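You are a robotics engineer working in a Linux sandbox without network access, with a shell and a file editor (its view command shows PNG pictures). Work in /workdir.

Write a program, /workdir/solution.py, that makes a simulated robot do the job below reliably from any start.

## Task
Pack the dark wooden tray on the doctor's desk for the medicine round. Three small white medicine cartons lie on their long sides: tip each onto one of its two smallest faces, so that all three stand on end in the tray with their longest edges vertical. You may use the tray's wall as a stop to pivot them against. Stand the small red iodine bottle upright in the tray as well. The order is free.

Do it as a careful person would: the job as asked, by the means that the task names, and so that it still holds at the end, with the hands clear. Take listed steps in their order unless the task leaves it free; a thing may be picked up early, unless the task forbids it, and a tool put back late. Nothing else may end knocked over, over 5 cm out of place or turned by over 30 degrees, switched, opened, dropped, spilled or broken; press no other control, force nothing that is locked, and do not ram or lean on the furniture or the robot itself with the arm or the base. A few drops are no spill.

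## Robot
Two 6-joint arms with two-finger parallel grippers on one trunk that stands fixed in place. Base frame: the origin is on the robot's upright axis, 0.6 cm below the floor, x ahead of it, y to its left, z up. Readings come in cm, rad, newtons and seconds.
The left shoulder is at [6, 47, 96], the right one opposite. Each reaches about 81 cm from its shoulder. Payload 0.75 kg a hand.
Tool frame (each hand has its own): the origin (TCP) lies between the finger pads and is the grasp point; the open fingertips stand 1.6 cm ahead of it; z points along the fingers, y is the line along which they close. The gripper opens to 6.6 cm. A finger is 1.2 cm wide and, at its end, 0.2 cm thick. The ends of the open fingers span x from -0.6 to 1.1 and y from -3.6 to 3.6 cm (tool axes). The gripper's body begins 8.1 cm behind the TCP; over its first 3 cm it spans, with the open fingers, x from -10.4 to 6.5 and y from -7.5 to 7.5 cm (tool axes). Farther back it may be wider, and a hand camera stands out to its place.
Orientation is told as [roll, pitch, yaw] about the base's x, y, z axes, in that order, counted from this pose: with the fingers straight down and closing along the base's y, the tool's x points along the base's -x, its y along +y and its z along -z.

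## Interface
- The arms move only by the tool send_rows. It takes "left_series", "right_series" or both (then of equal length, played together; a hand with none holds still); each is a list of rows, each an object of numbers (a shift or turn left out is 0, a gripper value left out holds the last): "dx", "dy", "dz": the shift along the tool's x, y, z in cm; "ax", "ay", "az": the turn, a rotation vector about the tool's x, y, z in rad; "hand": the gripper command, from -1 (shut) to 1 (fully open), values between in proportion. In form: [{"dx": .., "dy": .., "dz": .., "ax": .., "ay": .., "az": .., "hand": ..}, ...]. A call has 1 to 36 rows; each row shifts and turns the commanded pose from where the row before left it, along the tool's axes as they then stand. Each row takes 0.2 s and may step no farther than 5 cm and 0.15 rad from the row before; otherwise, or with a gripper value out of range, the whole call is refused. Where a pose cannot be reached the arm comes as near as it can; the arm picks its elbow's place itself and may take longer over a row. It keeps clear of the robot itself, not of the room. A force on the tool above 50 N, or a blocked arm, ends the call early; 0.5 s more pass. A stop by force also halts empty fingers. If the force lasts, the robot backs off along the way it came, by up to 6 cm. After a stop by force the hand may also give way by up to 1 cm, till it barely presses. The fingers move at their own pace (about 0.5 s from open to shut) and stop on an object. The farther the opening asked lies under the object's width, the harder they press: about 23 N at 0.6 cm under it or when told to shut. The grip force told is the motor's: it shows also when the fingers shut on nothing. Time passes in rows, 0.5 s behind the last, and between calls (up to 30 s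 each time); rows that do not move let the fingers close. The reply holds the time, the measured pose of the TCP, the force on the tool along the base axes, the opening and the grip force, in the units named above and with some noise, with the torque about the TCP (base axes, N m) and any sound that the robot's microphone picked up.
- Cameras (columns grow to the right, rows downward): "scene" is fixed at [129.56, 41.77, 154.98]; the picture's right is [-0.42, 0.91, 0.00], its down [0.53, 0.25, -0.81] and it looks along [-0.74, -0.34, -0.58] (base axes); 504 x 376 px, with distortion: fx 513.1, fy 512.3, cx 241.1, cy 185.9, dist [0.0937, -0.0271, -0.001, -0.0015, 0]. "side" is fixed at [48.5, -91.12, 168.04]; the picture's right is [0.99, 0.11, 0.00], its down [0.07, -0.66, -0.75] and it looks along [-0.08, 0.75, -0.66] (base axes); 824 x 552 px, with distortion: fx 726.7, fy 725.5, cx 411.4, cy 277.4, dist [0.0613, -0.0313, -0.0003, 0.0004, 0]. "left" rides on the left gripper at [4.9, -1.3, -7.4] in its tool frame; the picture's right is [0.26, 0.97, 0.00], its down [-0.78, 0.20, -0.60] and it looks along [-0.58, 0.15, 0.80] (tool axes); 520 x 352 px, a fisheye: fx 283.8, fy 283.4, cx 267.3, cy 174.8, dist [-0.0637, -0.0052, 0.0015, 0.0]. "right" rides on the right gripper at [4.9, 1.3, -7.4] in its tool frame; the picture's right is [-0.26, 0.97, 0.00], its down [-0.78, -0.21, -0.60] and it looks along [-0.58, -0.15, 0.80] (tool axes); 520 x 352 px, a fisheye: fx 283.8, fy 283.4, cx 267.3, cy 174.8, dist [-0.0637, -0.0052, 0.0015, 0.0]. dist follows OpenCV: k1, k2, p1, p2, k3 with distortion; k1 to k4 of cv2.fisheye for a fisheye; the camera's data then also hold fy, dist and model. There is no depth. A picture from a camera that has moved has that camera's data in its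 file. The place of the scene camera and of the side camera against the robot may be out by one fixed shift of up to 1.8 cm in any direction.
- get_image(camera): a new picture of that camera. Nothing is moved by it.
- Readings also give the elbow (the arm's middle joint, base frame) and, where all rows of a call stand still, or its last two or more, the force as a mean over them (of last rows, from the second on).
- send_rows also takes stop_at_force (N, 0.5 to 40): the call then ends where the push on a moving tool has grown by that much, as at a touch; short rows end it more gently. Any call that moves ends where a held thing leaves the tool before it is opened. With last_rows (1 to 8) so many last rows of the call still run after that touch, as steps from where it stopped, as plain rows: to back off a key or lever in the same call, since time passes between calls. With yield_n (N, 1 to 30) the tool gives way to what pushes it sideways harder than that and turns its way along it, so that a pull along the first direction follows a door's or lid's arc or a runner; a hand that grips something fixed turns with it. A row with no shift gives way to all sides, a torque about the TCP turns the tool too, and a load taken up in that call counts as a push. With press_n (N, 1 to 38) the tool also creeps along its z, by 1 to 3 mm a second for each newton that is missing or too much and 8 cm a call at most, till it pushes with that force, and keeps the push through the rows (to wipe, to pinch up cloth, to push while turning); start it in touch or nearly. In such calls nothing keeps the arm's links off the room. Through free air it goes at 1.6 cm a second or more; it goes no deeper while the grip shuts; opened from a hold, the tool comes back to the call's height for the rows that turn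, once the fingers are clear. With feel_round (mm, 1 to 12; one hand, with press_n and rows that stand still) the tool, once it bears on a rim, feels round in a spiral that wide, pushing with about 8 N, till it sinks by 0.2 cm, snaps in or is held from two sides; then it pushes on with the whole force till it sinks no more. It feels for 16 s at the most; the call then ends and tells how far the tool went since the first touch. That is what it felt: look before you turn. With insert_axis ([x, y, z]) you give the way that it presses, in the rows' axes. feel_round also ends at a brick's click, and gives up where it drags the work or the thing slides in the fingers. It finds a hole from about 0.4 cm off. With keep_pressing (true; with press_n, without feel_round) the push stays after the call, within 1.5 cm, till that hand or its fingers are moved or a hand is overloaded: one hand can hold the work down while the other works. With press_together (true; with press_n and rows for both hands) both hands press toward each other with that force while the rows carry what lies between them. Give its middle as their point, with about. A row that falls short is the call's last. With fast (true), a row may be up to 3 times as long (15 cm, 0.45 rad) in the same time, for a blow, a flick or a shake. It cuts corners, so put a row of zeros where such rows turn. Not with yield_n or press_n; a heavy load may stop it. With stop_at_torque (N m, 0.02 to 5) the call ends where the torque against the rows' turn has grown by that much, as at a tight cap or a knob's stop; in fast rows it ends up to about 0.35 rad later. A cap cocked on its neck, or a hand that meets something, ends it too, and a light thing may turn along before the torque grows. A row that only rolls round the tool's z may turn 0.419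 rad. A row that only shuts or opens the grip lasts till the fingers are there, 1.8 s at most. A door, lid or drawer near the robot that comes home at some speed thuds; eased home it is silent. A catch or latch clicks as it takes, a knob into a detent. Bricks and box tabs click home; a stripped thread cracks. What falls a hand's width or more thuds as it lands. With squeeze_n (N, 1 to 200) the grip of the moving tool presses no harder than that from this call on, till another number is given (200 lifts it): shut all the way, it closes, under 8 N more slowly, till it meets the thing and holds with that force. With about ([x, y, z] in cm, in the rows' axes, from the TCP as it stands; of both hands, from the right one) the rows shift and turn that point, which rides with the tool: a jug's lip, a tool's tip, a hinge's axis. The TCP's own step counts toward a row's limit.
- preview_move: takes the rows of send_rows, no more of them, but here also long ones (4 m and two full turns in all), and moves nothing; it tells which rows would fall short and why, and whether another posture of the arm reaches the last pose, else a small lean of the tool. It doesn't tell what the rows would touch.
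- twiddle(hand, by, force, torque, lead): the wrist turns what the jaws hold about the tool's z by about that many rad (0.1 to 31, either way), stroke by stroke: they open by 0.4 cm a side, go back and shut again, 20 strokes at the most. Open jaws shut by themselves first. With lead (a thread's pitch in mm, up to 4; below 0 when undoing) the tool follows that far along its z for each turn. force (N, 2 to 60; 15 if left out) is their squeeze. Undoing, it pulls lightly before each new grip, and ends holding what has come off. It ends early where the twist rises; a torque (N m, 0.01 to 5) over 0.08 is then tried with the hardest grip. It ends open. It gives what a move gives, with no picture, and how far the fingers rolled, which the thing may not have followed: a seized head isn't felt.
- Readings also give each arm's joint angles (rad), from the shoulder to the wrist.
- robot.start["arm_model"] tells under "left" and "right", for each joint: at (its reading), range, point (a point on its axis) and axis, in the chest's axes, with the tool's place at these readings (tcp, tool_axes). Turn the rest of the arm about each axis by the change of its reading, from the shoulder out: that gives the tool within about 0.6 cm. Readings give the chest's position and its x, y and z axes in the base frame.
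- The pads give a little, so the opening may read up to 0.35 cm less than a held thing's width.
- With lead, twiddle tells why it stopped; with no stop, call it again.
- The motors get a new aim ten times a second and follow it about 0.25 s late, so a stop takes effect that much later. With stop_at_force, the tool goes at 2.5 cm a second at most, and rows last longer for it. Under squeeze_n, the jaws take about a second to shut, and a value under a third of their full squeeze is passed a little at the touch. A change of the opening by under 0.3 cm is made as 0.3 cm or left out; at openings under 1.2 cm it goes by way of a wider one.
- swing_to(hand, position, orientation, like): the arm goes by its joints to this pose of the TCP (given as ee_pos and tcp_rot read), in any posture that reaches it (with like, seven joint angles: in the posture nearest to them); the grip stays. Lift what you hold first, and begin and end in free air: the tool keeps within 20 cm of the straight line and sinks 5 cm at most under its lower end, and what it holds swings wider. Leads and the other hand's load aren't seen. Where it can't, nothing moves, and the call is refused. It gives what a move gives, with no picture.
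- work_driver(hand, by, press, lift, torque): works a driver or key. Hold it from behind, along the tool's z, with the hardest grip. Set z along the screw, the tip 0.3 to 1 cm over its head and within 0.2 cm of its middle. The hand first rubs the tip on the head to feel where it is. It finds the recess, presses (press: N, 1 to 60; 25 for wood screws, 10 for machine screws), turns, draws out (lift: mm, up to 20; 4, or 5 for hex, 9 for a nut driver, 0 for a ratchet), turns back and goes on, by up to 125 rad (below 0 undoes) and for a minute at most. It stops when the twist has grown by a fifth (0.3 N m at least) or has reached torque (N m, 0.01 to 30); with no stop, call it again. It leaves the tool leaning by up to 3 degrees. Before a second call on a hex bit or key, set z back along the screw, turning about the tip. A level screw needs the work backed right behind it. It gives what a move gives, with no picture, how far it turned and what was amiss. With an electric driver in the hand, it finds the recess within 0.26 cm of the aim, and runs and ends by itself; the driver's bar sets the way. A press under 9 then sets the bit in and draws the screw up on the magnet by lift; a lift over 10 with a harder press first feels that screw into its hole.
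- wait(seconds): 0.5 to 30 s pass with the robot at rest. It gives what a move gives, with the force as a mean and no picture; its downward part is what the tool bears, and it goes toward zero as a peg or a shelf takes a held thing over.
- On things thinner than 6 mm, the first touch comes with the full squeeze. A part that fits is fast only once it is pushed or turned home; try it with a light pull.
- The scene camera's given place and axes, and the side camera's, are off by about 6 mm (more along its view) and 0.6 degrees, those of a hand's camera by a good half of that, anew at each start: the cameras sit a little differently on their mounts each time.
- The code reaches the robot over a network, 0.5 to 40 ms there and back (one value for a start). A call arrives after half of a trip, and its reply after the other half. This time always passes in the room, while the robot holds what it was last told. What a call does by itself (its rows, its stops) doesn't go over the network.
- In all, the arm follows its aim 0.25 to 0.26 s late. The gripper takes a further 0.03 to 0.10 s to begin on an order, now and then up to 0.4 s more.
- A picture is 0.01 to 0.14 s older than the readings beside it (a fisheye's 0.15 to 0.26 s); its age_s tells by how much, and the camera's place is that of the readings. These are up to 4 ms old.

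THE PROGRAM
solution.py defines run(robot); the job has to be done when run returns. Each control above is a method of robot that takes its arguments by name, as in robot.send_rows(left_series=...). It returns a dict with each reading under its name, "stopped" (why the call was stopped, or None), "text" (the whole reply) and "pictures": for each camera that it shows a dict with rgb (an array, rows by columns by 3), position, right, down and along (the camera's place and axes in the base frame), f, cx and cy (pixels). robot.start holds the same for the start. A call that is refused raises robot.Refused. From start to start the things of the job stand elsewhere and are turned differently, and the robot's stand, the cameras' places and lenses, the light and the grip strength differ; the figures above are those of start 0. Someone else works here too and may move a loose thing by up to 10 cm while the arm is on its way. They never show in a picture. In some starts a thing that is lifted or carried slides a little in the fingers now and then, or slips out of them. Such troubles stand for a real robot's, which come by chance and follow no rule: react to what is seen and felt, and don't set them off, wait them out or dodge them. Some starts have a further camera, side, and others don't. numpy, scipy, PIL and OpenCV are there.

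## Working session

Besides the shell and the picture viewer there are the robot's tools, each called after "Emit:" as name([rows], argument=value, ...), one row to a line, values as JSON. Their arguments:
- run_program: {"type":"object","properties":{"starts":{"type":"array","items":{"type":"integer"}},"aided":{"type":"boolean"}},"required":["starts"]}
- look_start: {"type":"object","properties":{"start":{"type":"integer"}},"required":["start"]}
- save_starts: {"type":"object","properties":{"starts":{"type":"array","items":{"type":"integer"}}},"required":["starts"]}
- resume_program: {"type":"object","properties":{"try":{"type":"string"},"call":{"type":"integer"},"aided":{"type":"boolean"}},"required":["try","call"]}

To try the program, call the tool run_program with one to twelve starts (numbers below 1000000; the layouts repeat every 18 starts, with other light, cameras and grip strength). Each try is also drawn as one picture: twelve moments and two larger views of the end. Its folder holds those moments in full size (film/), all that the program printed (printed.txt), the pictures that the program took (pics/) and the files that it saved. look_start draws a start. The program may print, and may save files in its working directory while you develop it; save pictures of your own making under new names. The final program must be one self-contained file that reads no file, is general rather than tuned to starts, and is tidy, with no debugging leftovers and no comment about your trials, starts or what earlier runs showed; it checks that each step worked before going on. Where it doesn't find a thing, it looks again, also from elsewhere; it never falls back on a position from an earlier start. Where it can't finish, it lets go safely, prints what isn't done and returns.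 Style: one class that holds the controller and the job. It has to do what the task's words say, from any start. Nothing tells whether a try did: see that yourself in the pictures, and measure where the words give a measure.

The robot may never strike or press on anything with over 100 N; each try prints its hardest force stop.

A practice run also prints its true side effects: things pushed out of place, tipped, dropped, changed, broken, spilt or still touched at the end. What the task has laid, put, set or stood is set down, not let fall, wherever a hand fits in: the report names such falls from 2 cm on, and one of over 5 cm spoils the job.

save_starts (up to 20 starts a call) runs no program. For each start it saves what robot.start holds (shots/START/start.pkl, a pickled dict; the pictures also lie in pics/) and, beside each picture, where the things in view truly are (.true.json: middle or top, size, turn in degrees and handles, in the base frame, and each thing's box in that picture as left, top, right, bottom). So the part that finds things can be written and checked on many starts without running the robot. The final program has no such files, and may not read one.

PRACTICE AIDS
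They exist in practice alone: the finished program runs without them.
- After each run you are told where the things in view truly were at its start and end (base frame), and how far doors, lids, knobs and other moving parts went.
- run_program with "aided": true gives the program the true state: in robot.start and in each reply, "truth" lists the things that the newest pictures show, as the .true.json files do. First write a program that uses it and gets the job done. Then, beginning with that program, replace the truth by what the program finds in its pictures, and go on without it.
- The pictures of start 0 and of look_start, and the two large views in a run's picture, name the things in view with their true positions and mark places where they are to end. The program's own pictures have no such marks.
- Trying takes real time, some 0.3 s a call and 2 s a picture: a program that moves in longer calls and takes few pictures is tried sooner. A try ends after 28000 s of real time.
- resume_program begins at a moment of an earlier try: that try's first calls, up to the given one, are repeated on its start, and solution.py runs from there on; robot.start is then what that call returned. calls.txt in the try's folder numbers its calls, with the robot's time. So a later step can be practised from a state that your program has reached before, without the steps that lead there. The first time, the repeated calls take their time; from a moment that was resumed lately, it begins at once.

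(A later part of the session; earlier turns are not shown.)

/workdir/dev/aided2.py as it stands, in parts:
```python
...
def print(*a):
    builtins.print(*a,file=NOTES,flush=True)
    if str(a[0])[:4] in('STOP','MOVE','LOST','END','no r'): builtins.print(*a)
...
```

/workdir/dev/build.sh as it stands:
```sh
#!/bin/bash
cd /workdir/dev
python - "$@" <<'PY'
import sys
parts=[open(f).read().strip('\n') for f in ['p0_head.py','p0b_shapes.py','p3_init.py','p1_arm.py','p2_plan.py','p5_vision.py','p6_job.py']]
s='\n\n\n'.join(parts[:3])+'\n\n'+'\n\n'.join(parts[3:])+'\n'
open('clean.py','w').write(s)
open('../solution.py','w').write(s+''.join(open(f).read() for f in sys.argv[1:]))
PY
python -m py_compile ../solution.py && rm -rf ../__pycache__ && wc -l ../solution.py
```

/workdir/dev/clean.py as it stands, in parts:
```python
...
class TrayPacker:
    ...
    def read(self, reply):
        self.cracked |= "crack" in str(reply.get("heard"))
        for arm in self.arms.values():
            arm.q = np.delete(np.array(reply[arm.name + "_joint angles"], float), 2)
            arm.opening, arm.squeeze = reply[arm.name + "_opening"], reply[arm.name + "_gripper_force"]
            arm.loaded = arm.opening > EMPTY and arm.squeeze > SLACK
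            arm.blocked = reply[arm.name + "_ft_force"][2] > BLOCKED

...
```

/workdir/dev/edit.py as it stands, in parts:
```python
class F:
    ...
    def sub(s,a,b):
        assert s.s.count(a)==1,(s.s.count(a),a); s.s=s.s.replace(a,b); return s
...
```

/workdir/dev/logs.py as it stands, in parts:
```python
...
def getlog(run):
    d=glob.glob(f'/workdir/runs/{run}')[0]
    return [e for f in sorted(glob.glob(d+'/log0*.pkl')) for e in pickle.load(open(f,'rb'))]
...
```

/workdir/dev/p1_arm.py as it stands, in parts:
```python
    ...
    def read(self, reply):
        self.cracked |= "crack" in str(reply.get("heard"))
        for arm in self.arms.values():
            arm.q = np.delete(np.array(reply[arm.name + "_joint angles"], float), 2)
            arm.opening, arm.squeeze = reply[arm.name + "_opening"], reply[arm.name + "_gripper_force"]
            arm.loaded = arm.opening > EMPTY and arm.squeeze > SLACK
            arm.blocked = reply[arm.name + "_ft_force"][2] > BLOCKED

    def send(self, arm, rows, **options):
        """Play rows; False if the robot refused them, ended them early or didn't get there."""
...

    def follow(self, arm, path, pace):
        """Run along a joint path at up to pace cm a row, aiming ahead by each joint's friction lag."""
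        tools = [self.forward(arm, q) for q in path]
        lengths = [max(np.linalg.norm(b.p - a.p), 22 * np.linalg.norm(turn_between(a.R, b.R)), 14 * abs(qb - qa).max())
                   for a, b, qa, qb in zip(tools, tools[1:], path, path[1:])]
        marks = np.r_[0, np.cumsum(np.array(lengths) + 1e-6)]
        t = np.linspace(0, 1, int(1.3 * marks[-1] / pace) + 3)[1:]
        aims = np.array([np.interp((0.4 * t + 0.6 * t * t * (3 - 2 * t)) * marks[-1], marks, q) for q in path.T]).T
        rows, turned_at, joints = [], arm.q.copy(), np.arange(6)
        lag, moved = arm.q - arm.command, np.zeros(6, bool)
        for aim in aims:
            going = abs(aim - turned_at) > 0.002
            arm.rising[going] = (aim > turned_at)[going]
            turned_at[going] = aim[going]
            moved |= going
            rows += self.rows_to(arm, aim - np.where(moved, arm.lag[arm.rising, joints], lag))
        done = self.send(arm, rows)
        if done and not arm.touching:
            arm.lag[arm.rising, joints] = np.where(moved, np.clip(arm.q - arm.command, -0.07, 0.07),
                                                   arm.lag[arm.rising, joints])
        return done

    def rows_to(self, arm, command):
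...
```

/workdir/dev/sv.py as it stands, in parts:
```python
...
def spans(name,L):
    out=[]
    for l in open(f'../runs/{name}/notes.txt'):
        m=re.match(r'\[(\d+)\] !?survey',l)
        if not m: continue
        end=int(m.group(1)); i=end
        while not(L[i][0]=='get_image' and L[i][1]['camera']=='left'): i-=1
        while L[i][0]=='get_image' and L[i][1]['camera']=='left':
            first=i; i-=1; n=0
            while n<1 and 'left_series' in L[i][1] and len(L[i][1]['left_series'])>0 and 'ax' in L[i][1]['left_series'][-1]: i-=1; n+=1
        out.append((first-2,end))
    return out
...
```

```bash
cd /workdir/dev && cat logs.py edit.py tap.py && cat p0_head.py && ls /workdir /workdir/runs 2>/dev/null | tail -40
```

```text
import pickle,glob,cv2,numpy as np
def getlog(run):
    d=glob.glob(f'/workdir/runs/{run}')[0]
    return [e for f in sorted(glob.glob(d+'/log0*.pkl')) for e in pickle.load(open(f,'rb'))]
def pic(r):
    (k,p),=r['pictures'].items(); return k,{**p,'rgb':cv2.imdecode(p['rgb'],1)}
class F:
    def __init__(s,f): s.f=f; s.s=open(f).read()
    def sub(s,a,b):
        assert s.s.count(a)==1,(s.s.count(a),a); s.s=s.s.replace(a,b); return s
    def cut(s,a,b,new):
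        i=s.s.index(a); j=s.s.index(b,i) if b else len(s.s); s.s=s.s[:i]+new+s.s[j:]; return s
    def __enter__(s): return s
    def __exit__(s,t,*a):
        if t is None: open(s.f,'w').write(s.s)


import pickle, time, traceback
np.set_printoptions(precision=1,suppress=True,linewidth=200,floatmode='fixed')
def loose(tr): return [t for t in tr or [] if 'centre' in t and t['name'][:3] in('med','iod','woo')]
def slim(r):
    r=dict(r); r['truth']=loose(r.get('truth'))
    r['pictures']={k:{**p,'rgb':cv2.imencode('.png',p['rgb'])[1]} for k,p in r.get('pictures',{}).items()}
    return r
class Tap:
    def __init__(s,robot): s.robot=robot; s.start=robot.start; s.Refused=robot.Refused; s.log=[('start',{},slim(robot.start))]; s.seen=[]
    def get_image(s,**k):
        r=s.robot.get_image(**k); s.log.append(('get_image',k,slim(r))); s.seen.append(loose(r.get('truth'))); return r
    def send_rows(s,**k):
        try: r=s.robot.send_rows(**k)
        except s.Refused as e: print('REFUSED',e); s.log.append(('send_rows',k,None)); raise
        s.log.append(('send_rows',k,slim({**r,'pictures':{}}))); s.last=r; return r
class Noted(TrayPacker):
    out=None; loud=True
    def note(s,*a):
        print(f'[{len(s.robot.log)-1}]',*a,file=s.out,flush=True)
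        if s.loud and str(a[0])[:1]=='!': print(*a)
    def true(s,n): return list({tuple(t['centre']):t for x in s.robot.seen[-n:] for t in x}.values())
    def err(s,thing,n):
        tr=s.true(n); T=[t for t in tr if t['name'][0]=='w']
        if T: s.T=pose(np.array(T[0]['centre'])-[0,0,3.2],about_z(math.radians(T[0]['yaw']+90)))
        tr=[t for t in tr if t['name'][0]=='mi'[thing.round]]
        if not tr: return ''
        p=chain(s.T,chain(inverse(s.tray),thing)).p; x=min(tr,key=lambda t:np.linalg.norm(p-t['centre']))
        return f"err {p-x['centre']} tilt {x['tilt']} h {x['foot_top_z'][1]-x['foot_top_z'][0]:.1f} foot {x['foot_top_z'][0]-s.T.p[2]:.1f}"
    def make_out(s,views):
        t0=time.process_time(); ok=super().make_out(views)
        s.note('survey' if ok and not s.missing() else '!survey incomplete',f'{time.process_time()-t0:.0f}s',s.tray and s.tray.p)
        for t in s.things: s.note('    ',t.kind,t.posture,chain(inverse(s.tray),t).p[:2],f'bel {t.belief:.2f}',s.err(t,len(views)))
        return ok
    def next_step(s):
        t0=time.process_time(); st=super().next_step()
        if st:
            g,pl=st; s.note('plan' if pl.upright else '!relay',f'{time.process_time()-t0:.0f}s',g.thing.kind,g.thing.posture,g.arm.name,'held',g.held.p,f'open {g.opening:.1f} endlean {np.degrees(s.lean_for(g,pl.upright)):.0f} m {g.merit:.1f} room {g.room:.1f}',chain(inverse(s.tray),pl.thing).p[:2],f'head {np.degrees(pl.spot[2]):.0f}')
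        return st
    def doubt(s,views,body):
        b=super().doubt(views,body); s.bel.append(f'{b:.2f}'); return b
    def track(s,arm,target=None):
        cameras=s.cameras; s.bel=[]; before=s.tool_of(arm); ok=super().track(arm,target); t=target or s.grip.thing; now=s.tool_of(arm)
        s.note('  track' if ok else '!changed',len(cameras),'by',now.p-before.p,f'{np.degrees(np.linalg.norm(turn_between(before.R,now.R))):.1f}','bel',*s.bel,s.err(t,len(cameras))); return ok
    def follow_load(s,own):
        h=s.grip.held; super().follow_load(own); d=s.grip.held.p-h.p; a=np.degrees(turn_between(h.R,s.grip.held.R))
        s.note('!slid' if np.linalg.norm(d)>0.8 or abs(a[1])>8 else '  slide',d,a)
    def settle(s,arm,tool):
        ok=super().settle(arm,tool); s.note('    settle' if ok else '!unsettled',s.tool_of(arm).p-tool.p,f'{np.degrees(np.linalg.norm(turn_between(tool.R,s.tool_of(arm).R))):.1f}'); return ok
    def travel(s,arm,tool):
        ok=super().travel(arm,tool)
        if not ok: s.note('!travel failed')
        return ok
    def lower(s,arm,tool,h):
        s.steps=[]; s.z0=tool.p[2]; ok=super().lower(arm,tool,h); s.note('  lowered' if ok else '!not borne',s.tool_of(arm).p-tool.p,*s.steps); return ok
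    def go_straight(s,arm,tool,pace=1.0):
        s.z1=tool.p[2]; return super().go_straight(arm,tool,pace)
    def set_jaws(s,arm,opening,**o):
        super().set_jaws(arm,opening,**o)
        if o or not opening: s.note('  shut',arm.opening,arm.squeeze,f'ask {opening:.2f}')
    def pick_up(s,g):
        ok=super().pick_up(g)
        if not ok: s.note('!pick failed',g.arm.opening)
        return ok
    def send(s,arm,rows,**o):
        c=arm.command; ok=super().send(arm,rows,**o)
        if 'heard' in s.robot.last['text']: s.note('!'+[l for l in s.robot.last['text'].split('\n') if 'heard' in l][0])
        if arm.touching: s.steps.append(f'{s.z1-s.z0:.1f}:{s.tool_of(arm).p[2]-s.z0:.2f}/{arm.squeeze:.1f}')
        if not ok: s.note('!stop',s.robot.last['stopped'],(100*(arm.q-c)).round())
        return ok
def run(robot):
    tap=Tap(robot); Noted.out=open('notes.txt','w')
    try: Noted(tap).pack()
    finally:
        for i in range(0,len(tap.log),120): pickle.dump(tap.log[i:i+120],open(f'log{i//120:02}.pkl','wb'))
"""Stand three medicine cartons on end, and the iodine bottle upright, in the wooden tray.

A carton is gripped across its thickness with the hand leaning one way, turned by a
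right angle in the air and set down with the hand leaning the other way. Things and
cameras are located by fitting shape models to the edges in the pictures.
Lengths are in cm and angles in rad.
"""
import functools
import itertools
import math
from types import SimpleNamespace as Record

import cv2
import numpy as np
from scipy.ndimage import gaussian_filter
from scipy.spatial.transform import Rotation

UP = np.array([0.0, 0.0, 1.0])
EYE = np.eye(3)
BASE = Record(p=np.zeros(3), R=EYE)
BALL = np.array([way for way in itertools.product((-1, 0, 1), repeat=3) if any(way)], float)
BALL /= np.linalg.norm(BALL, axis=1, keepdims=True)

# The robot. Joints: waist, shoulder, elbow, forearm roll, wrist pitch, wrist roll.
SIDE = {"left": -1.0, "right": 1.0}
UPPER_ARM, ELBOW_OFFSET, FOREARM, HAND = math.hypot(30, 6), math.atan2(6, 30), 30.0, 19.98
JOINT_MIN = np.array([-1.0, -1.5, 0.42, -2.8, 0.28, -2.95])
JOINT_MAX = np.array([2.0, 1.15, 2.9, 2.8, 2.12, 2.95])
# The usual error of each joint's reading, and a first guess at how far it rests off its aim after falling or rising.
JOINT_ERROR = np.array([0.02, 0.02, 0.02, 0.05, 0.04, 0.05])
JOINT_LAG = np.array([[0.003, 0.026, 0.006, 0.002, 0.004, 0.005], [-0.003, -0.008, -0.010, -0.002, -0.004, -0.005]])
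FINGERS_DOWN = np.diag([-1.0, 1.0, -1.0])
# How far the jaws open, the shortest step that they make, and a change to ask for that gives just one such step.
FULL_OPENING, JAW_STEP, JAW_NUDGE = 6.6, 0.3, 0.21
# The squeeze (N) that lifts the limit, so that the jaws go exactly to the opening asked.
NO_LIMIT = 200.0
# The upward force (N) on a hand that is more than the joints' friction.
BLOCKED = 22.0
# Poses (x, y, z, heading, lean) from which the right hand overlooks the desk; the first is its home.
LOOKOUTS = [(22, -32, 109, 1.25, 0.45), (40, -26, 114, 1.6, 0.1), (22, -10, 114, 0.55, 0.3),
            (46, -18, 110, 2.0, 0.0), (32, -14, 112, 0.6, 0.0)]
DECK = (np.array([-5.0, 0.0, 80.5]), np.array([21.0, 62.0, 3.0]))
# Parts of the hand in tool axes, each given by two cross-sections (x from, to, y from, to, z).
# A finger's y counts from its pad.
FINGER_PARTS = [((-0.6, 1.1, 0.0, 0.3, 1.6), (-3.1, 3.2, 0.6, 2.8, -5.3)),
                ((-3.1, 3.2, 0.6, 2.8, -5.3), (-2.2, 2.2, 0.6, 2.8, -7.7))]
BODY_PARTS = [((-2.3, 2.0, -7.6, 7.6, -7.7), (-3.0, 3.0, -7.6, 7.6, -10.4)),
              ((-3.7, 3.0, -3.0, 3.0, -10.4), (-3.7, 3.5, -3.5, 3.5, -22.0)),
              ((-10.5, -10.1, -2.5, 2.5, -9.9), (-11.3, -3.5, -2.5, 2.5, -12.1)),
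              ((-11.3, -3.5, -2.5, 2.5, -12.1), (-7.5, -3.5, -2.5, 2.5, -14.2)),
              ((4.3, 5.9, -2.4, 2.4, -7.4), (2.0, 6.5, -2.4, 2.4, -8.8))]

# The things, as half sizes; their own z is the axis that has to end vertical.
KINDS = ["carton", "carton", "carton", "bottle"]
HALF = {"carton": np.array([1.5, 2.5, 3.9]), "bottle": np.array([2.0, 2.0, 4.25])}
# The bottle's outline, from its foot up: (share of its radius, height, whether the edge is sharp).
BOTTLE_RINGS = [(0, 0, True), (1, 0, True), (1, 0.7, True), (1, 3.9, True), (1, 5.3, False), (0.62, 6.6, False),
                (0.65, 8.5, True), (0, 8.5, True)]
POSTURE = {"end": EYE,
           "side": np.array([[0.0, 0.0, 1.0], [1.0, 0.0, 0.0], [0.0, 1.0, 0.0]]),
           "flat": np.array([[0.0, 0.0, 1.0], [0.0, -1.0, 0.0], [1.0, 0.0, 0.0]])}
# What to search the pictures for: each kind and posture at so many headings over this arc.
SEARCHES = {("carton", "side"): (6, math.pi), ("carton", "end"): (4, math.pi), ("carton", "flat"): (4, math.pi),
            ("bottle", "end"): (1, 0.0), ("bottle", "side"): (12, 2 * math.pi)}
# The tray's x runs from its low front wall to its back wall; z counts from the desk.
TRAY_X, TRAY_Y, TRAY_WALL = 11.5, 16.0, 1.2
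TRAY_FOOT, TRAY_FLOOR, TRAY_FRONT, TRAY_RIM = 0.3, 1.3, 3.5, 6.1
# The desk: its rough height, its extent from the tray's middle to the front and sides, and what clears its front ledge.
DESK_HEIGHT, DESK_FRONT, DESK_SIDE, DESK_LEDGE = 74.0, 28.0, 25.0, 1.65
# The belief from which on a thing counts as found, as needing no further look, and the tray as being in its place.
FOUND, PLAIN, IN_PLACE = 0.24, 0.32, 0.26
# The doubt from which on the thing to be gripped, or any other, counts as moved.
TARGET_MOVED, OTHER_MOVED = 0.09, 0.3

# The most that each kind is squeezed (N), and how far the jaws close in on it at the first and any further attempts.
SQUEEZE = {"carton": 8.0, "bottle": 14.0}
BITES = {"carton": (0.16, 0.18, 0.2, 0.24, math.inf), "bottle": (math.inf,)}
# The grip force (N) that will do for carrying, and that under which the fingers feel nothing.
FIRM, SLACK = 1.8, 0.5
# The opening under which the fingers hold nothing, and the TCP's height over a bottle's middle when they hold its cap.
EMPTY, CAP_HOLD = 1.0, 4.0
HOVER = {"pick": 6.5, "place": 3.5}
MOST_ROUNDS = 20


def turn(vector):
    """Rotation matrix of a rotation vector."""
    return cv2.Rodrigues(np.asarray(vector, float))[0]


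def turn_between(start, end):
    """Rotation vector, in the base frame, that takes one set of axes to another."""
    return Rotation.from_matrix(end @ start.T).as_rotvec()


def about_z(angle):
    c, s = math.cos(angle), math.sin(angle)
    return np.array([[c, -s, 0.0], [s, c, 0.0], [0.0, 0.0, 1.0]])


def about_y(angle):
    c, s = math.cos(angle), math.sin(angle)
    return np.array([[c, 0.0, s], [0.0, 1.0, 0.0], [-s, 0.0, c]])


def tool_axes(heading, lean):
    """Tool axes with level jaws; the fingers point down and, by lean, towards heading."""
    return about_z(heading) @ about_y(-lean) @ FINGERS_DOWN


def pose(p, R):
    """A position p with axes R, as columns. Things, solids and cameras have these two fields as well."""
    return Record(p=np.asarray(p, float), R=R)


def chain(a, b):
    """Pose b, given in the frame of a, in the frame that a is given in."""
    return pose(a.p + a.R @ b.p, a.R @ b.R)


def inverse(a):
    return pose(-a.R.T @ a.p, a.R.T)


def put(body, place):
    """Give a body the position and axes of a pose."""
    body.p, body.R = place.p, place.R
    return body


def raised(a, height):
    return pose(a.p + height * UP, a.R)


def backed_off(tool, height):
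    """A tool pose, raised; fingers that lean forward are also drawn back along themselves."""
    back = tool.R[:, 2] / tool.R[2, 2] if tool.R[2, 0] < 0 else UP
    return pose(tool.p + height * back, tool.R)


def squared(held, thing):
    """A thing's pose in the tool's frame, once the closing pads have centred it and turned it square."""
    if thing.round:
        axis = held.R[:, 2]
        wanted = axis * [1, 0, 1]
    else:
        axis = held.R[:, np.argmax(abs(held.R[1]))]
        wanted = axis * [0, 1, 0]
    return pose(held.p * [1, 0, 1], turn(np.cross(axis, wanted) / np.linalg.norm(wanted)) @ held.R)


def square(reach, spacing):
    """A level grid of points round the origin."""
    steps = np.arange(-reach, reach + spacing / 2, spacing)
    return np.array(list(itertools.product(steps, steps, [0])))


def block(frame, low, high):
    """Box between two corners of a frame."""
    low, high = np.asarray(low, float), np.asarray(high, float)
    return Record(p=frame.p + frame.R @ (low + high) / 2, R=frame.R, half=abs(high - low) / 2, round=False)


def lattice(near, far, spacing):
    """Points all over the surface of a part that is given by two cross-sections."""
    near, far = np.array(near), np.array(far)
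    extent = [max(near[1] - near[0], far[1] - far[0]), max(near[3] - near[2], far[3] - far[2]), abs(far[4] - near[4])]
    steps = np.stack(np.meshgrid(*[np.linspace(0, 1, int(e / spacing) + 2) for e in extent]), -1).reshape(-1, 3)
    a, b, c = steps[(steps % 1 == 0).any(axis=1)].T
    x0, x1, y0, y1, z = (near + c[:, None] * (far - near)).T
    return np.c_[x0 + a * (x1 - x0), y0 + b * (y1 - y0), z]


def distance(points, solid):
    """Distance of points from a box or a cylinder, negative inside it."""
    x, y, z = np.abs(solid.R.T @ (points.reshape(-1, 3) - solid.p).T)
    if solid.round:
        x, y = np.hypot(x, y), 0 * y
    x, y, z = x - solid.half[0], y - solid.half[1], z - solid.half[2]
    outside = np.sqrt(np.maximum(x, 0) ** 2 + np.maximum(y, 0) ** 2 + np.maximum(z, 0) ** 2)
    return (outside + np.minimum(np.maximum(np.maximum(x, y), z), 0)).reshape(points.shape[:-1])


064_start84
064_start90
065_start100
065_start101
065_start102
065_start103
065_start105
065_start106
065_start93
065_start94
065_start95
065_start96
065_start97
065_start98
066_start106
067_start106
068_start107
068_start108
068_start109
068_start110
068_start111
068_start112
068_start113
068_start114
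068_start115
068_start116
068_start117
068_start118
069_start106
070_start106
071_start106
072_start65
073_start84
074_start90
075_start106
075_start109
075_start111
075_start115
075_start117
075_start65
```

```bash
cd /workdir/dev && cat > q1.py <<'E'
from logs import *
for run in ['075_start106','075_start109','075_start111','075_start115','075_start117','075_start65']:
    L=getlog(run)
    for i,(n,k,r) in enumerate(L):
        if n=='send_rows' and r and r['stopped']:
            a='left' if 'left_series' in k else 'right'
            rows=k[a+'_series']
            print(run,i,len(rows),'hand' in rows[0],repr(r['stopped']),r[a+'_opening'],r[a+'_gripper_force'], [ (kk,v) for kk,v in k.items() if 'series' not in kk])
L=getlog('075_start106')
print(L[92][2]['text'])
print(L[92][2].keys())
E
python q1.py
```

```text
075_start106 36 4 True 'stopped in row 4 (right hand): the held thing left the tool; the commanded pose is now the measured one' 2.9 3.9 [('squeeze_n', 8.0)]
075_start106 92 13 False 'stopped in row 4 (left hand): the held thing left the tool; the commanded pose is now the measured one' 2.9 3.0 []
075_start106 144 4 True 'stopped in row 4 (left hand): the held thing left the tool; the commanded pose is now the measured one' 2.9 3.6 [('squeeze_n', 8.0)]
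075_start109 115 10 False 'stopped in row 10 (right hand): the held thing left the tool; the commanded pose is now the measured one' 2.8 0.0 []
075_start109 203 10 False 'stopped in row 4 (right hand): the held thing left the tool; the commanded pose is now the measured one' 2.98 3.6 []
075_start109 278 5 False 'stopped in row 2 (right hand): the held thing left the tool; the commanded pose is now the measured one' 2.95 3.2 []
075_start111 279 4 True 'stopped in row 4 (right hand): the held thing left the tool; the commanded pose is now the measured one' 2.97 3.2 [('squeeze_n', 8.0)]
075_start65 89 4 True 'stopped in row 4 (right hand): the held thing left the tool; the commanded pose is now the measured one' 2.93 3.6 [('squeeze_n', 8.0)]
clock: 156.2
left_ee_pos: [30.74, 9.71, 79.19]
left_tcp_rot: [-0.005, 0.609, 1.702]
left_ft_force: [-0.3, 1.0, 0.5]
left_wrist_torque: [0.06, -0.12, 0.02]
left_opening: 2.9
left_gripper_force: 3.0
left_joint angles: [0.843, 0.442, 0.0, 2.115, 1.4, 0.328, 1.244]
left_elbow: [18.11, 33.41, 120.6]
right_ee_pos: [21.9, -32.0, 109.1]
right_tcp_rot: [-0.002, -0.454, 1.26]
right_ft_force: [-1.8, 1.1, 0.6]
right_wrist_torque: [-0.12, 0.07, 0.01]
right_opening: 6.6
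right_gripper_force: 0.1
right_joint angles: [0.471, -0.705, 0.0, 2.131, 0.319, 1.395, -0.794]
right_elbow: [-7.31, -53.8, 122.69]
left joints allow a turn about the tool's z of: [4.189, -1.745]
chest position: [-0.0, -0.01, 95.99]
chest axes: [[1.0, 0.0, 0.0], [0.0, 1.0, 0.0], [0.0, 0.0, 1.0]]
stopped in row 4 (left hand): the held thing left the tool; the commanded pose is now the measured one
dict_keys(['stopped', 'text', 'clock', 'left_ee_pos', 'left_tcp_rot', 'left_ft_force', 'left_wrist_torque', 'left_opening', 'left_gripper_force', 'left_joint angles', 'left_elbow', 'right_ee_pos', 'right_tcp_rot', 'right_ft_force', 'right_wrist_torque', 'right_opening', 'right_gripper_force', 'right_joint angles', 'right_elbow', "left joints allow a turn about the tool's z of", 'chest position', 'chest axes', 'stopped in row 4 (left hand)', 'truth', 'pictures'])
```

```bash
cd /workdir/dev && cat > q1.py <<'E'
from logs import *
for run in ['075_start106','075_start109','075_start111','075_start65']:
    L=getlog(run)
    for i,(n,k,r) in enumerate(L):
        if n=='send_rows' and r and r['stopped']:
            a='left' if 'left_series' in k else 'right'
            print(run,i,'close' if 'hand' in k[a+'_series'][0] else 'move')
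            for j in range(i-2,i+4):
                nn,kk,rr=L[j]
                rows=kk.get(a+'_series')
                print('   ',j,nn,rows and len(rows),rows and 'hand' in rows[0] and round((rows[0]['hand']+1)*3.3,2),rr[a+'_ee_pos'],rr[a+'_opening'],rr[a+'_gripper_force'],rr[a+'_ft_force'],bool(rr['stopped']))
E
python q1.py
```

```text
075_start106 36 close
    34 send_rows 3 False [31.96, -5.76, 77.6] 6.6 0.0 [2.6, 2.1, 5.1] False
    35 send_rows 4 3.14 [31.93, -5.74, 77.58] 3.1 0.0 [-0.5, -1.4, 4.1] False
    36 send_rows 4 2.89 [31.91, -5.72, 77.59] 2.9 3.9 [-2.0, -2.5, -1.4] TrueTraceback (most recent call last):
  File "/workdir/dev/q1.py", line 11, in <module>
    print('   ',j,nn,rows and len(rows),rows and 'hand' in rows[0] and round((rows[0]['hand']+1)*3.3,2),rr[a+'_ee_pos'],rr[a+'_opening'],rr[a+'_gripper_force'],rr[a+'_ft_force'],bool(rr['stopped']))
                                                                                                        ~~^^^^^^^^^^^^^
KeyError: 'right_ee_pos'
```

```bash
cd /workdir/dev && cat > q1.py <<'E'
from logs import *
for run in ['075_start106','075_start109','075_start111','075_start65']:
    L=getlog(run)
    for i,(n,k,r) in enumerate(L):
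        if n=='send_rows' and r and r['stopped']:
            a='left' if 'left_series' in k else 'right'
            print(run,i,'close' if 'hand' in k[a+'_series'][0] else 'move')
            for j in range(i-3,i+5):
                nn,kk,rr=L[j]
                if nn!='send_rows': continue
                rows=kk.get(a+'_series')
                print('   ',j,rows and len(rows),rows and 'hand' in rows[0] and round((rows[0]['hand']+1)*3.3,2),rr[a+'_ee_pos'],rr[a+'_opening'],rr[a+'_gripper_force'],rr[a+'_ft_force'],bool(rr['stopped']))
E
python q1.py
```

```text
075_start106 36 close
    33 6 False [32.23, -5.81, 77.82] 6.6 0.2 [0.5, 1.4, 5.0] False
    34 3 False [31.96, -5.76, 77.6] 6.6 0.0 [2.6, 2.1, 5.1] False
    35 4 3.14 [31.93, -5.74, 77.58] 3.1 0.0 [-0.5, -1.4, 4.1] False
    36 4 2.89 [31.91, -5.72, 77.59] 2.9 3.9 [-2.0, -2.5, -1.4] True
    38 10 False [31.65, -6.07, 82.89] 2.9 3.6 [1.1, 3.6, -9.2] False
    39 3 False [31.65, -6.07, 82.89] 2.9 3.6 [2.2, 2.8, -8.8] False
075_start106 92 move
    89 4 3.14 [30.87, 9.61, 77.96] 3.1 0.1 [0.5, 0.0, 2.4] False
    90 4 2.89 [30.83, 9.65, 77.92] 2.9 3.8 [-0.3, -1.4, 2.6] False
    92 13 False [30.74, 9.71, 79.19] 2.9 3.0 [-0.3, 1.0, 0.5] True
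    93 3 False [30.74, 9.71, 79.19] 2.9 3.2 [-0.3, -0.1, 1.0] False
    95 36 False [53.53, 8.59, 87.73] 2.9 2.8 [-12.7, 17.5, 2.7] False
    96 5 False [53.75, 8.76, 83.62] 2.9 3.2 [-10.9, 12.7, 4.5] False
075_start106 144 close
    142 6 False [31.33, 1.93, 77.9] 6.6 0.1 [-4.7, 6.7, 3.9] False
    143 4 3.14 [31.32, 1.93, 77.9] 3.1 0.1 [-3.7, 4.4, 4.4] False
    144 4 2.89 [31.32, 1.93, 77.89] 2.9 3.6 [4.1, -5.4, -0.7] True
    146 10 False [31.19, 2.22, 83.11] 2.9 3.4 [-1.9, 2.8, -9.2] False
    147 3 False [31.18, 2.22, 83.12] 2.9 3.3 [-2.5, 3.5, -8.6] False
075_start109 115 move
    112 4 3.14 [36.62, -15.0, 77.42] 3.1 0.0 [-11.3, -6.1, 5.9] False
    113 4 2.89 [36.64, -14.99, 77.43] 2.95 4.5 [-10.9, -6.6, 5.6] False
    115 10 False [36.37, -15.01, 83.11] 2.8 0.0 [-5.5, -2.5, -0.2] True
    116 3 False [36.37, -15.01, 83.11] 2.8 0.0 [-5.7, -3.1, -0.4] False
    117 4 0.0 [36.37, -15.01, 83.11] 0.0 17.6 [-6.0, -2.8, 0.2] False
    118 4 False [36.29, -15.11, 85.19] 0.0 18.2 [-1.2, -0.8, -9.9] False
    119 25 False [21.65, -32.15, 109.52] 0.0 16.9 [5.6, 6.0, 6.2] False
075_start109 203 move
    200 4 3.14 [33.58, -0.73, 77.08] 3.2 0.0 [2.3, 2.3, 2.0] False
    201 4 2.99 [33.57, -0.73, 77.08] 3.0 3.7 [-1.8, -3.3, 2.1] False
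    203 10 False [33.26, -1.33, 77.32] 2.98 3.6 [-11.3, -14.0, 0.3] True
    204 3 False [33.26, -1.33, 77.32] 2.98 2.1 [-10.9, -12.7, -0.1] False
    206 35 False [58.07, -3.95, 84.53] 3.0 3.9 [0.0, 1.6, 4.8] False
    207 3 False [58.08, -3.95, 84.53] 3.0 2.9 [0.4, 1.3, 4.3] False
075_start109 278 move
    275 4 False [48.51, -1.17, 80.16] 2.95 2.7 [0.4, 1.8, 4.5] False
    276 3 False [48.46, -1.09, 79.93] 2.98 3.4 [-9.6, -14.8, 8.6] False
    277 4 False [48.57, -1.05, 79.74] 2.98 3.6 [-9.3, -12.7, 10.1] False
    278 5 False [48.6, -1.04, 79.74] 2.95 3.2 [1.1, 1.3, 0.2] True
    279 4 6.0 [48.55, -1.05, 79.69] 5.95 0.0 [-0.8, 0.2, 0.6] False
    280 9 False [48.47, -1.12, 85.08] 5.95 0.2 [2.0, 2.2, -7.9] False
    281 4 False [48.41, -1.18, 87.99] 5.95 0.0 [0.0, -2.2, -8.5] False
    282 21 False [21.81, -32.49, 109.62] 5.95 0.1 [6.1, 5.4, 6.2] False
075_start111 279 close
    276 6 False [31.15, -3.01, 78.28] 6.57 0.1 [-6.6, -8.0, 4.7] False
    277 3 False [31.11, -2.77, 78.38] 6.57 0.0 [1.3, 3.0, -4.2] False
    278 4 3.14 [31.15, -2.71, 78.4] 3.18 0.0 [5.6, 8.0, -4.7] False
    279 4 2.97 [31.06, -2.67, 78.41] 2.97 3.2 [0.8, 2.9, 0.4] True
    281 10 False [30.43, -2.93, 84.29] 2.97 3.4 [1.1, 1.1, -10.5] False
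    282 3 False [30.43, -2.94, 84.29] 2.97 3.2 [2.3, 0.6, -9.6] False
075_start65 89 close
    87 5 False [35.22, -7.14, 78.17] 5.72 0.1 [-6.3, -6.4, 8.2] False
    88 4 3.14 [35.26, -7.07, 78.21] 3.12 0.0 [-5.3, -5.9, 6.9] False
    89 4 2.91 [35.24, -7.08, 78.2] 2.93 3.6 [-2.0, -0.9, 0.9] True
    91 11 False [34.46, -7.19, 83.45] 2.93 3.5 [1.6, -1.3, -9.4] False
    92 3 False [34.46, -7.19, 83.46] 2.93 3.7 [0.9, -1.9, -7.6] False
```

```bash
cd /workdir/dev && cat p3_init.py
```

```text
class TrayPacker:
    """Controller for the two arms, and the job."""

    def __init__(self, robot):
        self.robot = robot
        self.finger = [lattice(*part, 1.3) for part in FINGER_PARTS]
        self.body = [lattice(*part, 2.2) for part in BODY_PARTS]
        self.shapes = {"carton": carton_shape(), "bottle": bottle_shape(), "tray": shape_of(tray_lines(), 1.5)}
        self.arms, self.cracked = {}, False
        for name, side in SIDE.items():
            shoulder = np.add(robot.start["chest position"], robot.start["arm_model"][name]["point"][1])
            arm = Record(name=name, side=side, shoulder=shoulder,
                         lag=JOINT_LAG.copy(), rising=np.zeros(6, int), touching=False,
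                         sightings=[], errors=np.zeros(12), seen_at=np.zeros((0, 6)), strays=np.zeros((0, 6)))
            arm.home, *arm.lookouts = (self.joints_for(arm, pose([x, y * side, z], tool_axes(heading * side, lean)))
                                       for x, y, z, heading, lean in LOOKOUTS)
            self.arms[name] = arm
        self.read(robot.start)
        for arm in self.arms.values():
            arm.command = arm.q.copy()
        self.cameras = list(robot.start["pictures"])
        self.tray, self.things, self.grip = None, [], None
        self.mounts, self.desk_colours, self.wary = {}, {}, True
        self.desk_spots, self.set_spots, self.setbacks, self.slipped = [], [], [], set()

    def other(self, arm):
        return self.arms["left" if arm.name == "right" else "right"]
```

```bash
cd /workdir/dev && python - <<'E'
from edit import F
with F('p3_init.py') as f:
    f.sub("self.arms, self.cracked = {}, False","self.arms, self.cracked, self.loss_told = {}, False, False")
with F('p1_arm.py') as f:
    f.sub('''        self.cracked |= "crack" in str(reply.get("heard"))
''','''        self.cracked |= "crack" in str(reply.get("heard"))
        self.loss_told = "left the tool" in str(reply.get("stopped"))
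''')
    f.sub('''    def follow(self, arm, path, pace):
        """Run along a joint path at up to pace cm a row, aiming ahead by each joint's friction lag."""
''','''    def follow(self, arm, path, pace, resumes=3):
        """Run along a joint path at up to pace cm a row, aiming ahead by each joint's friction lag.

        Where the robot stops for a lost load that the fingers still feel, the rest of the path is resumed.
        """
''')
    f.sub('''        done = self.send(arm, rows)
        if done and not arm.touching:
''','''        done = self.send(arm, rows)
        if self.loss_told and arm.loaded and resumes:
            passed = np.argmin(abs(path[:-1] - arm.q).max(axis=1))
            return self.follow(arm, np.vstack([arm.q, path[passed + 1:]]), pace, resumes - 1)
        if done and not arm.touching:
''')
E
grep -n "def route" -A42 p2_plan.py; grep -n "self.follow(" *.py | grep -v "^clean" | grep "^p[0-9]"; ./build.sh tap.py
```

```text
192:    def route(self, arm, start, goal, opening, grip):
193-        """The lowest clear joint path from joints start up, across and down to a tool pose, or None."""
194-        begin, goal = self.forward(arm, start), self.as_read(arm, goal)
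195-        solids = self.fixtures(arm) + self.supports() + self.all_but(grip and grip.thing)
196-        for enough, rise in itertools.product((2.5, 1.5, 0.3), (0, 2, 4, 6, 9, 12, 16, 20)):
197-            level = min(begin.p[2], goal.p[2]) + rise
198-            up = self.straight(arm, start, raised(begin, max(level - begin.p[2], 0)))
199-            down = self.straight(arm, self.joints_for(arm, goal), raised(goal, max(level - goal.p[2], 0)))[::-1]
200-            across = self.sweep(arm, up[-1], down[0])
201-            path = np.vstack([up, across[1:], down[1:]])
202-            if min(self.joint_room(q) for q in path) < min(self.joint_room(start), 0) - 0.1:
203-                continue
204-            tools = [self.tool_of(arm, q) for q in across]
205-            rooms = self.room(self.hand_cloud(tools, opening), solids)
206-            if grip:
207-                loads = self.load_cloud(grip.thing.kind, [chain(tool, grip.held) for tool in tools])
208-                rooms = np.minimum(rooms, self.room(loads, solids) - 0.5)
209-            if rooms.min() >= enough:
210-                return path
211-        return None
212-
213-    def can_travel(self, grip, place):
214-        """Whether there is a way to a grip and from there to a place."""
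215-        arm, start = grip.arm, grip.arm.q
216-        if grip is not self.grip:
217-            if self.route(arm, start, backed_off(grip.tool, HOVER["pick"]), grip.opening, None) is None:
218-                return False
219-            start = self.joints_for(arm, self.as_read(arm, raised(grip.tool, HOVER["pick"])))
220-        return self.route(arm, start, raised(place.tool, HOVER["place"]), grip.width, grip) is not None
221-
222-    def best_grips(self, grips, others, give):
223-        """Of the grips that differ only in their opening or by a half turn, the best: (key, merit, grip)."""
224-        best = {}
225-        for grip in grips:
226-            key = grip.arm.name, grip.width, *np.round([self.lean_for(grip, True), *grip.held.p], 1)
227-            merit = self.grip_merit(grip, others, give) if grip is not self.grip else 0.0
228-            if merit > best.get(key, (key, -np.inf))[1]:
229-                best[key] = key, merit, grip
230-        return sorted(best.values(), key=lambda option: -option[1])
231-
232-    def plan_packing(self, firsts, choices, places, give):
233-        """Beam search over orders, grips and places: the (grip, place) for a first that leads farthest, or None."""
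234-        beam, ways = [Record(merit=0.0, todo=choices, done=[], first=None)], []
p1_arm.py:141:            return self.follow(arm, np.vstack([arm.q, path[passed + 1:]]), pace, resumes - 1)
p1_arm.py:157:        return self.follow(arm, self.straight(arm, arm.q, self.as_read(arm, tool)), pace)
p1_arm.py:176:        return path is not None and self.follow(arm, path, 2.0 if grip else 3.0)
p6_job.py:11:                self.follow(arm, self.sweep(arm, arm.q, arm.home), 3.0)
p6_job.py:20:                self.follow(arm, self.sweep(arm, arm.q, q), 2.0 if self.grip else 3.5)
p6_job.py:148:            self.follow(arm, self.sweep(arm, arm.q, self.joints_for(arm, raised(grip.tool, 14))), 2.0)
1491 ../solution.py
```

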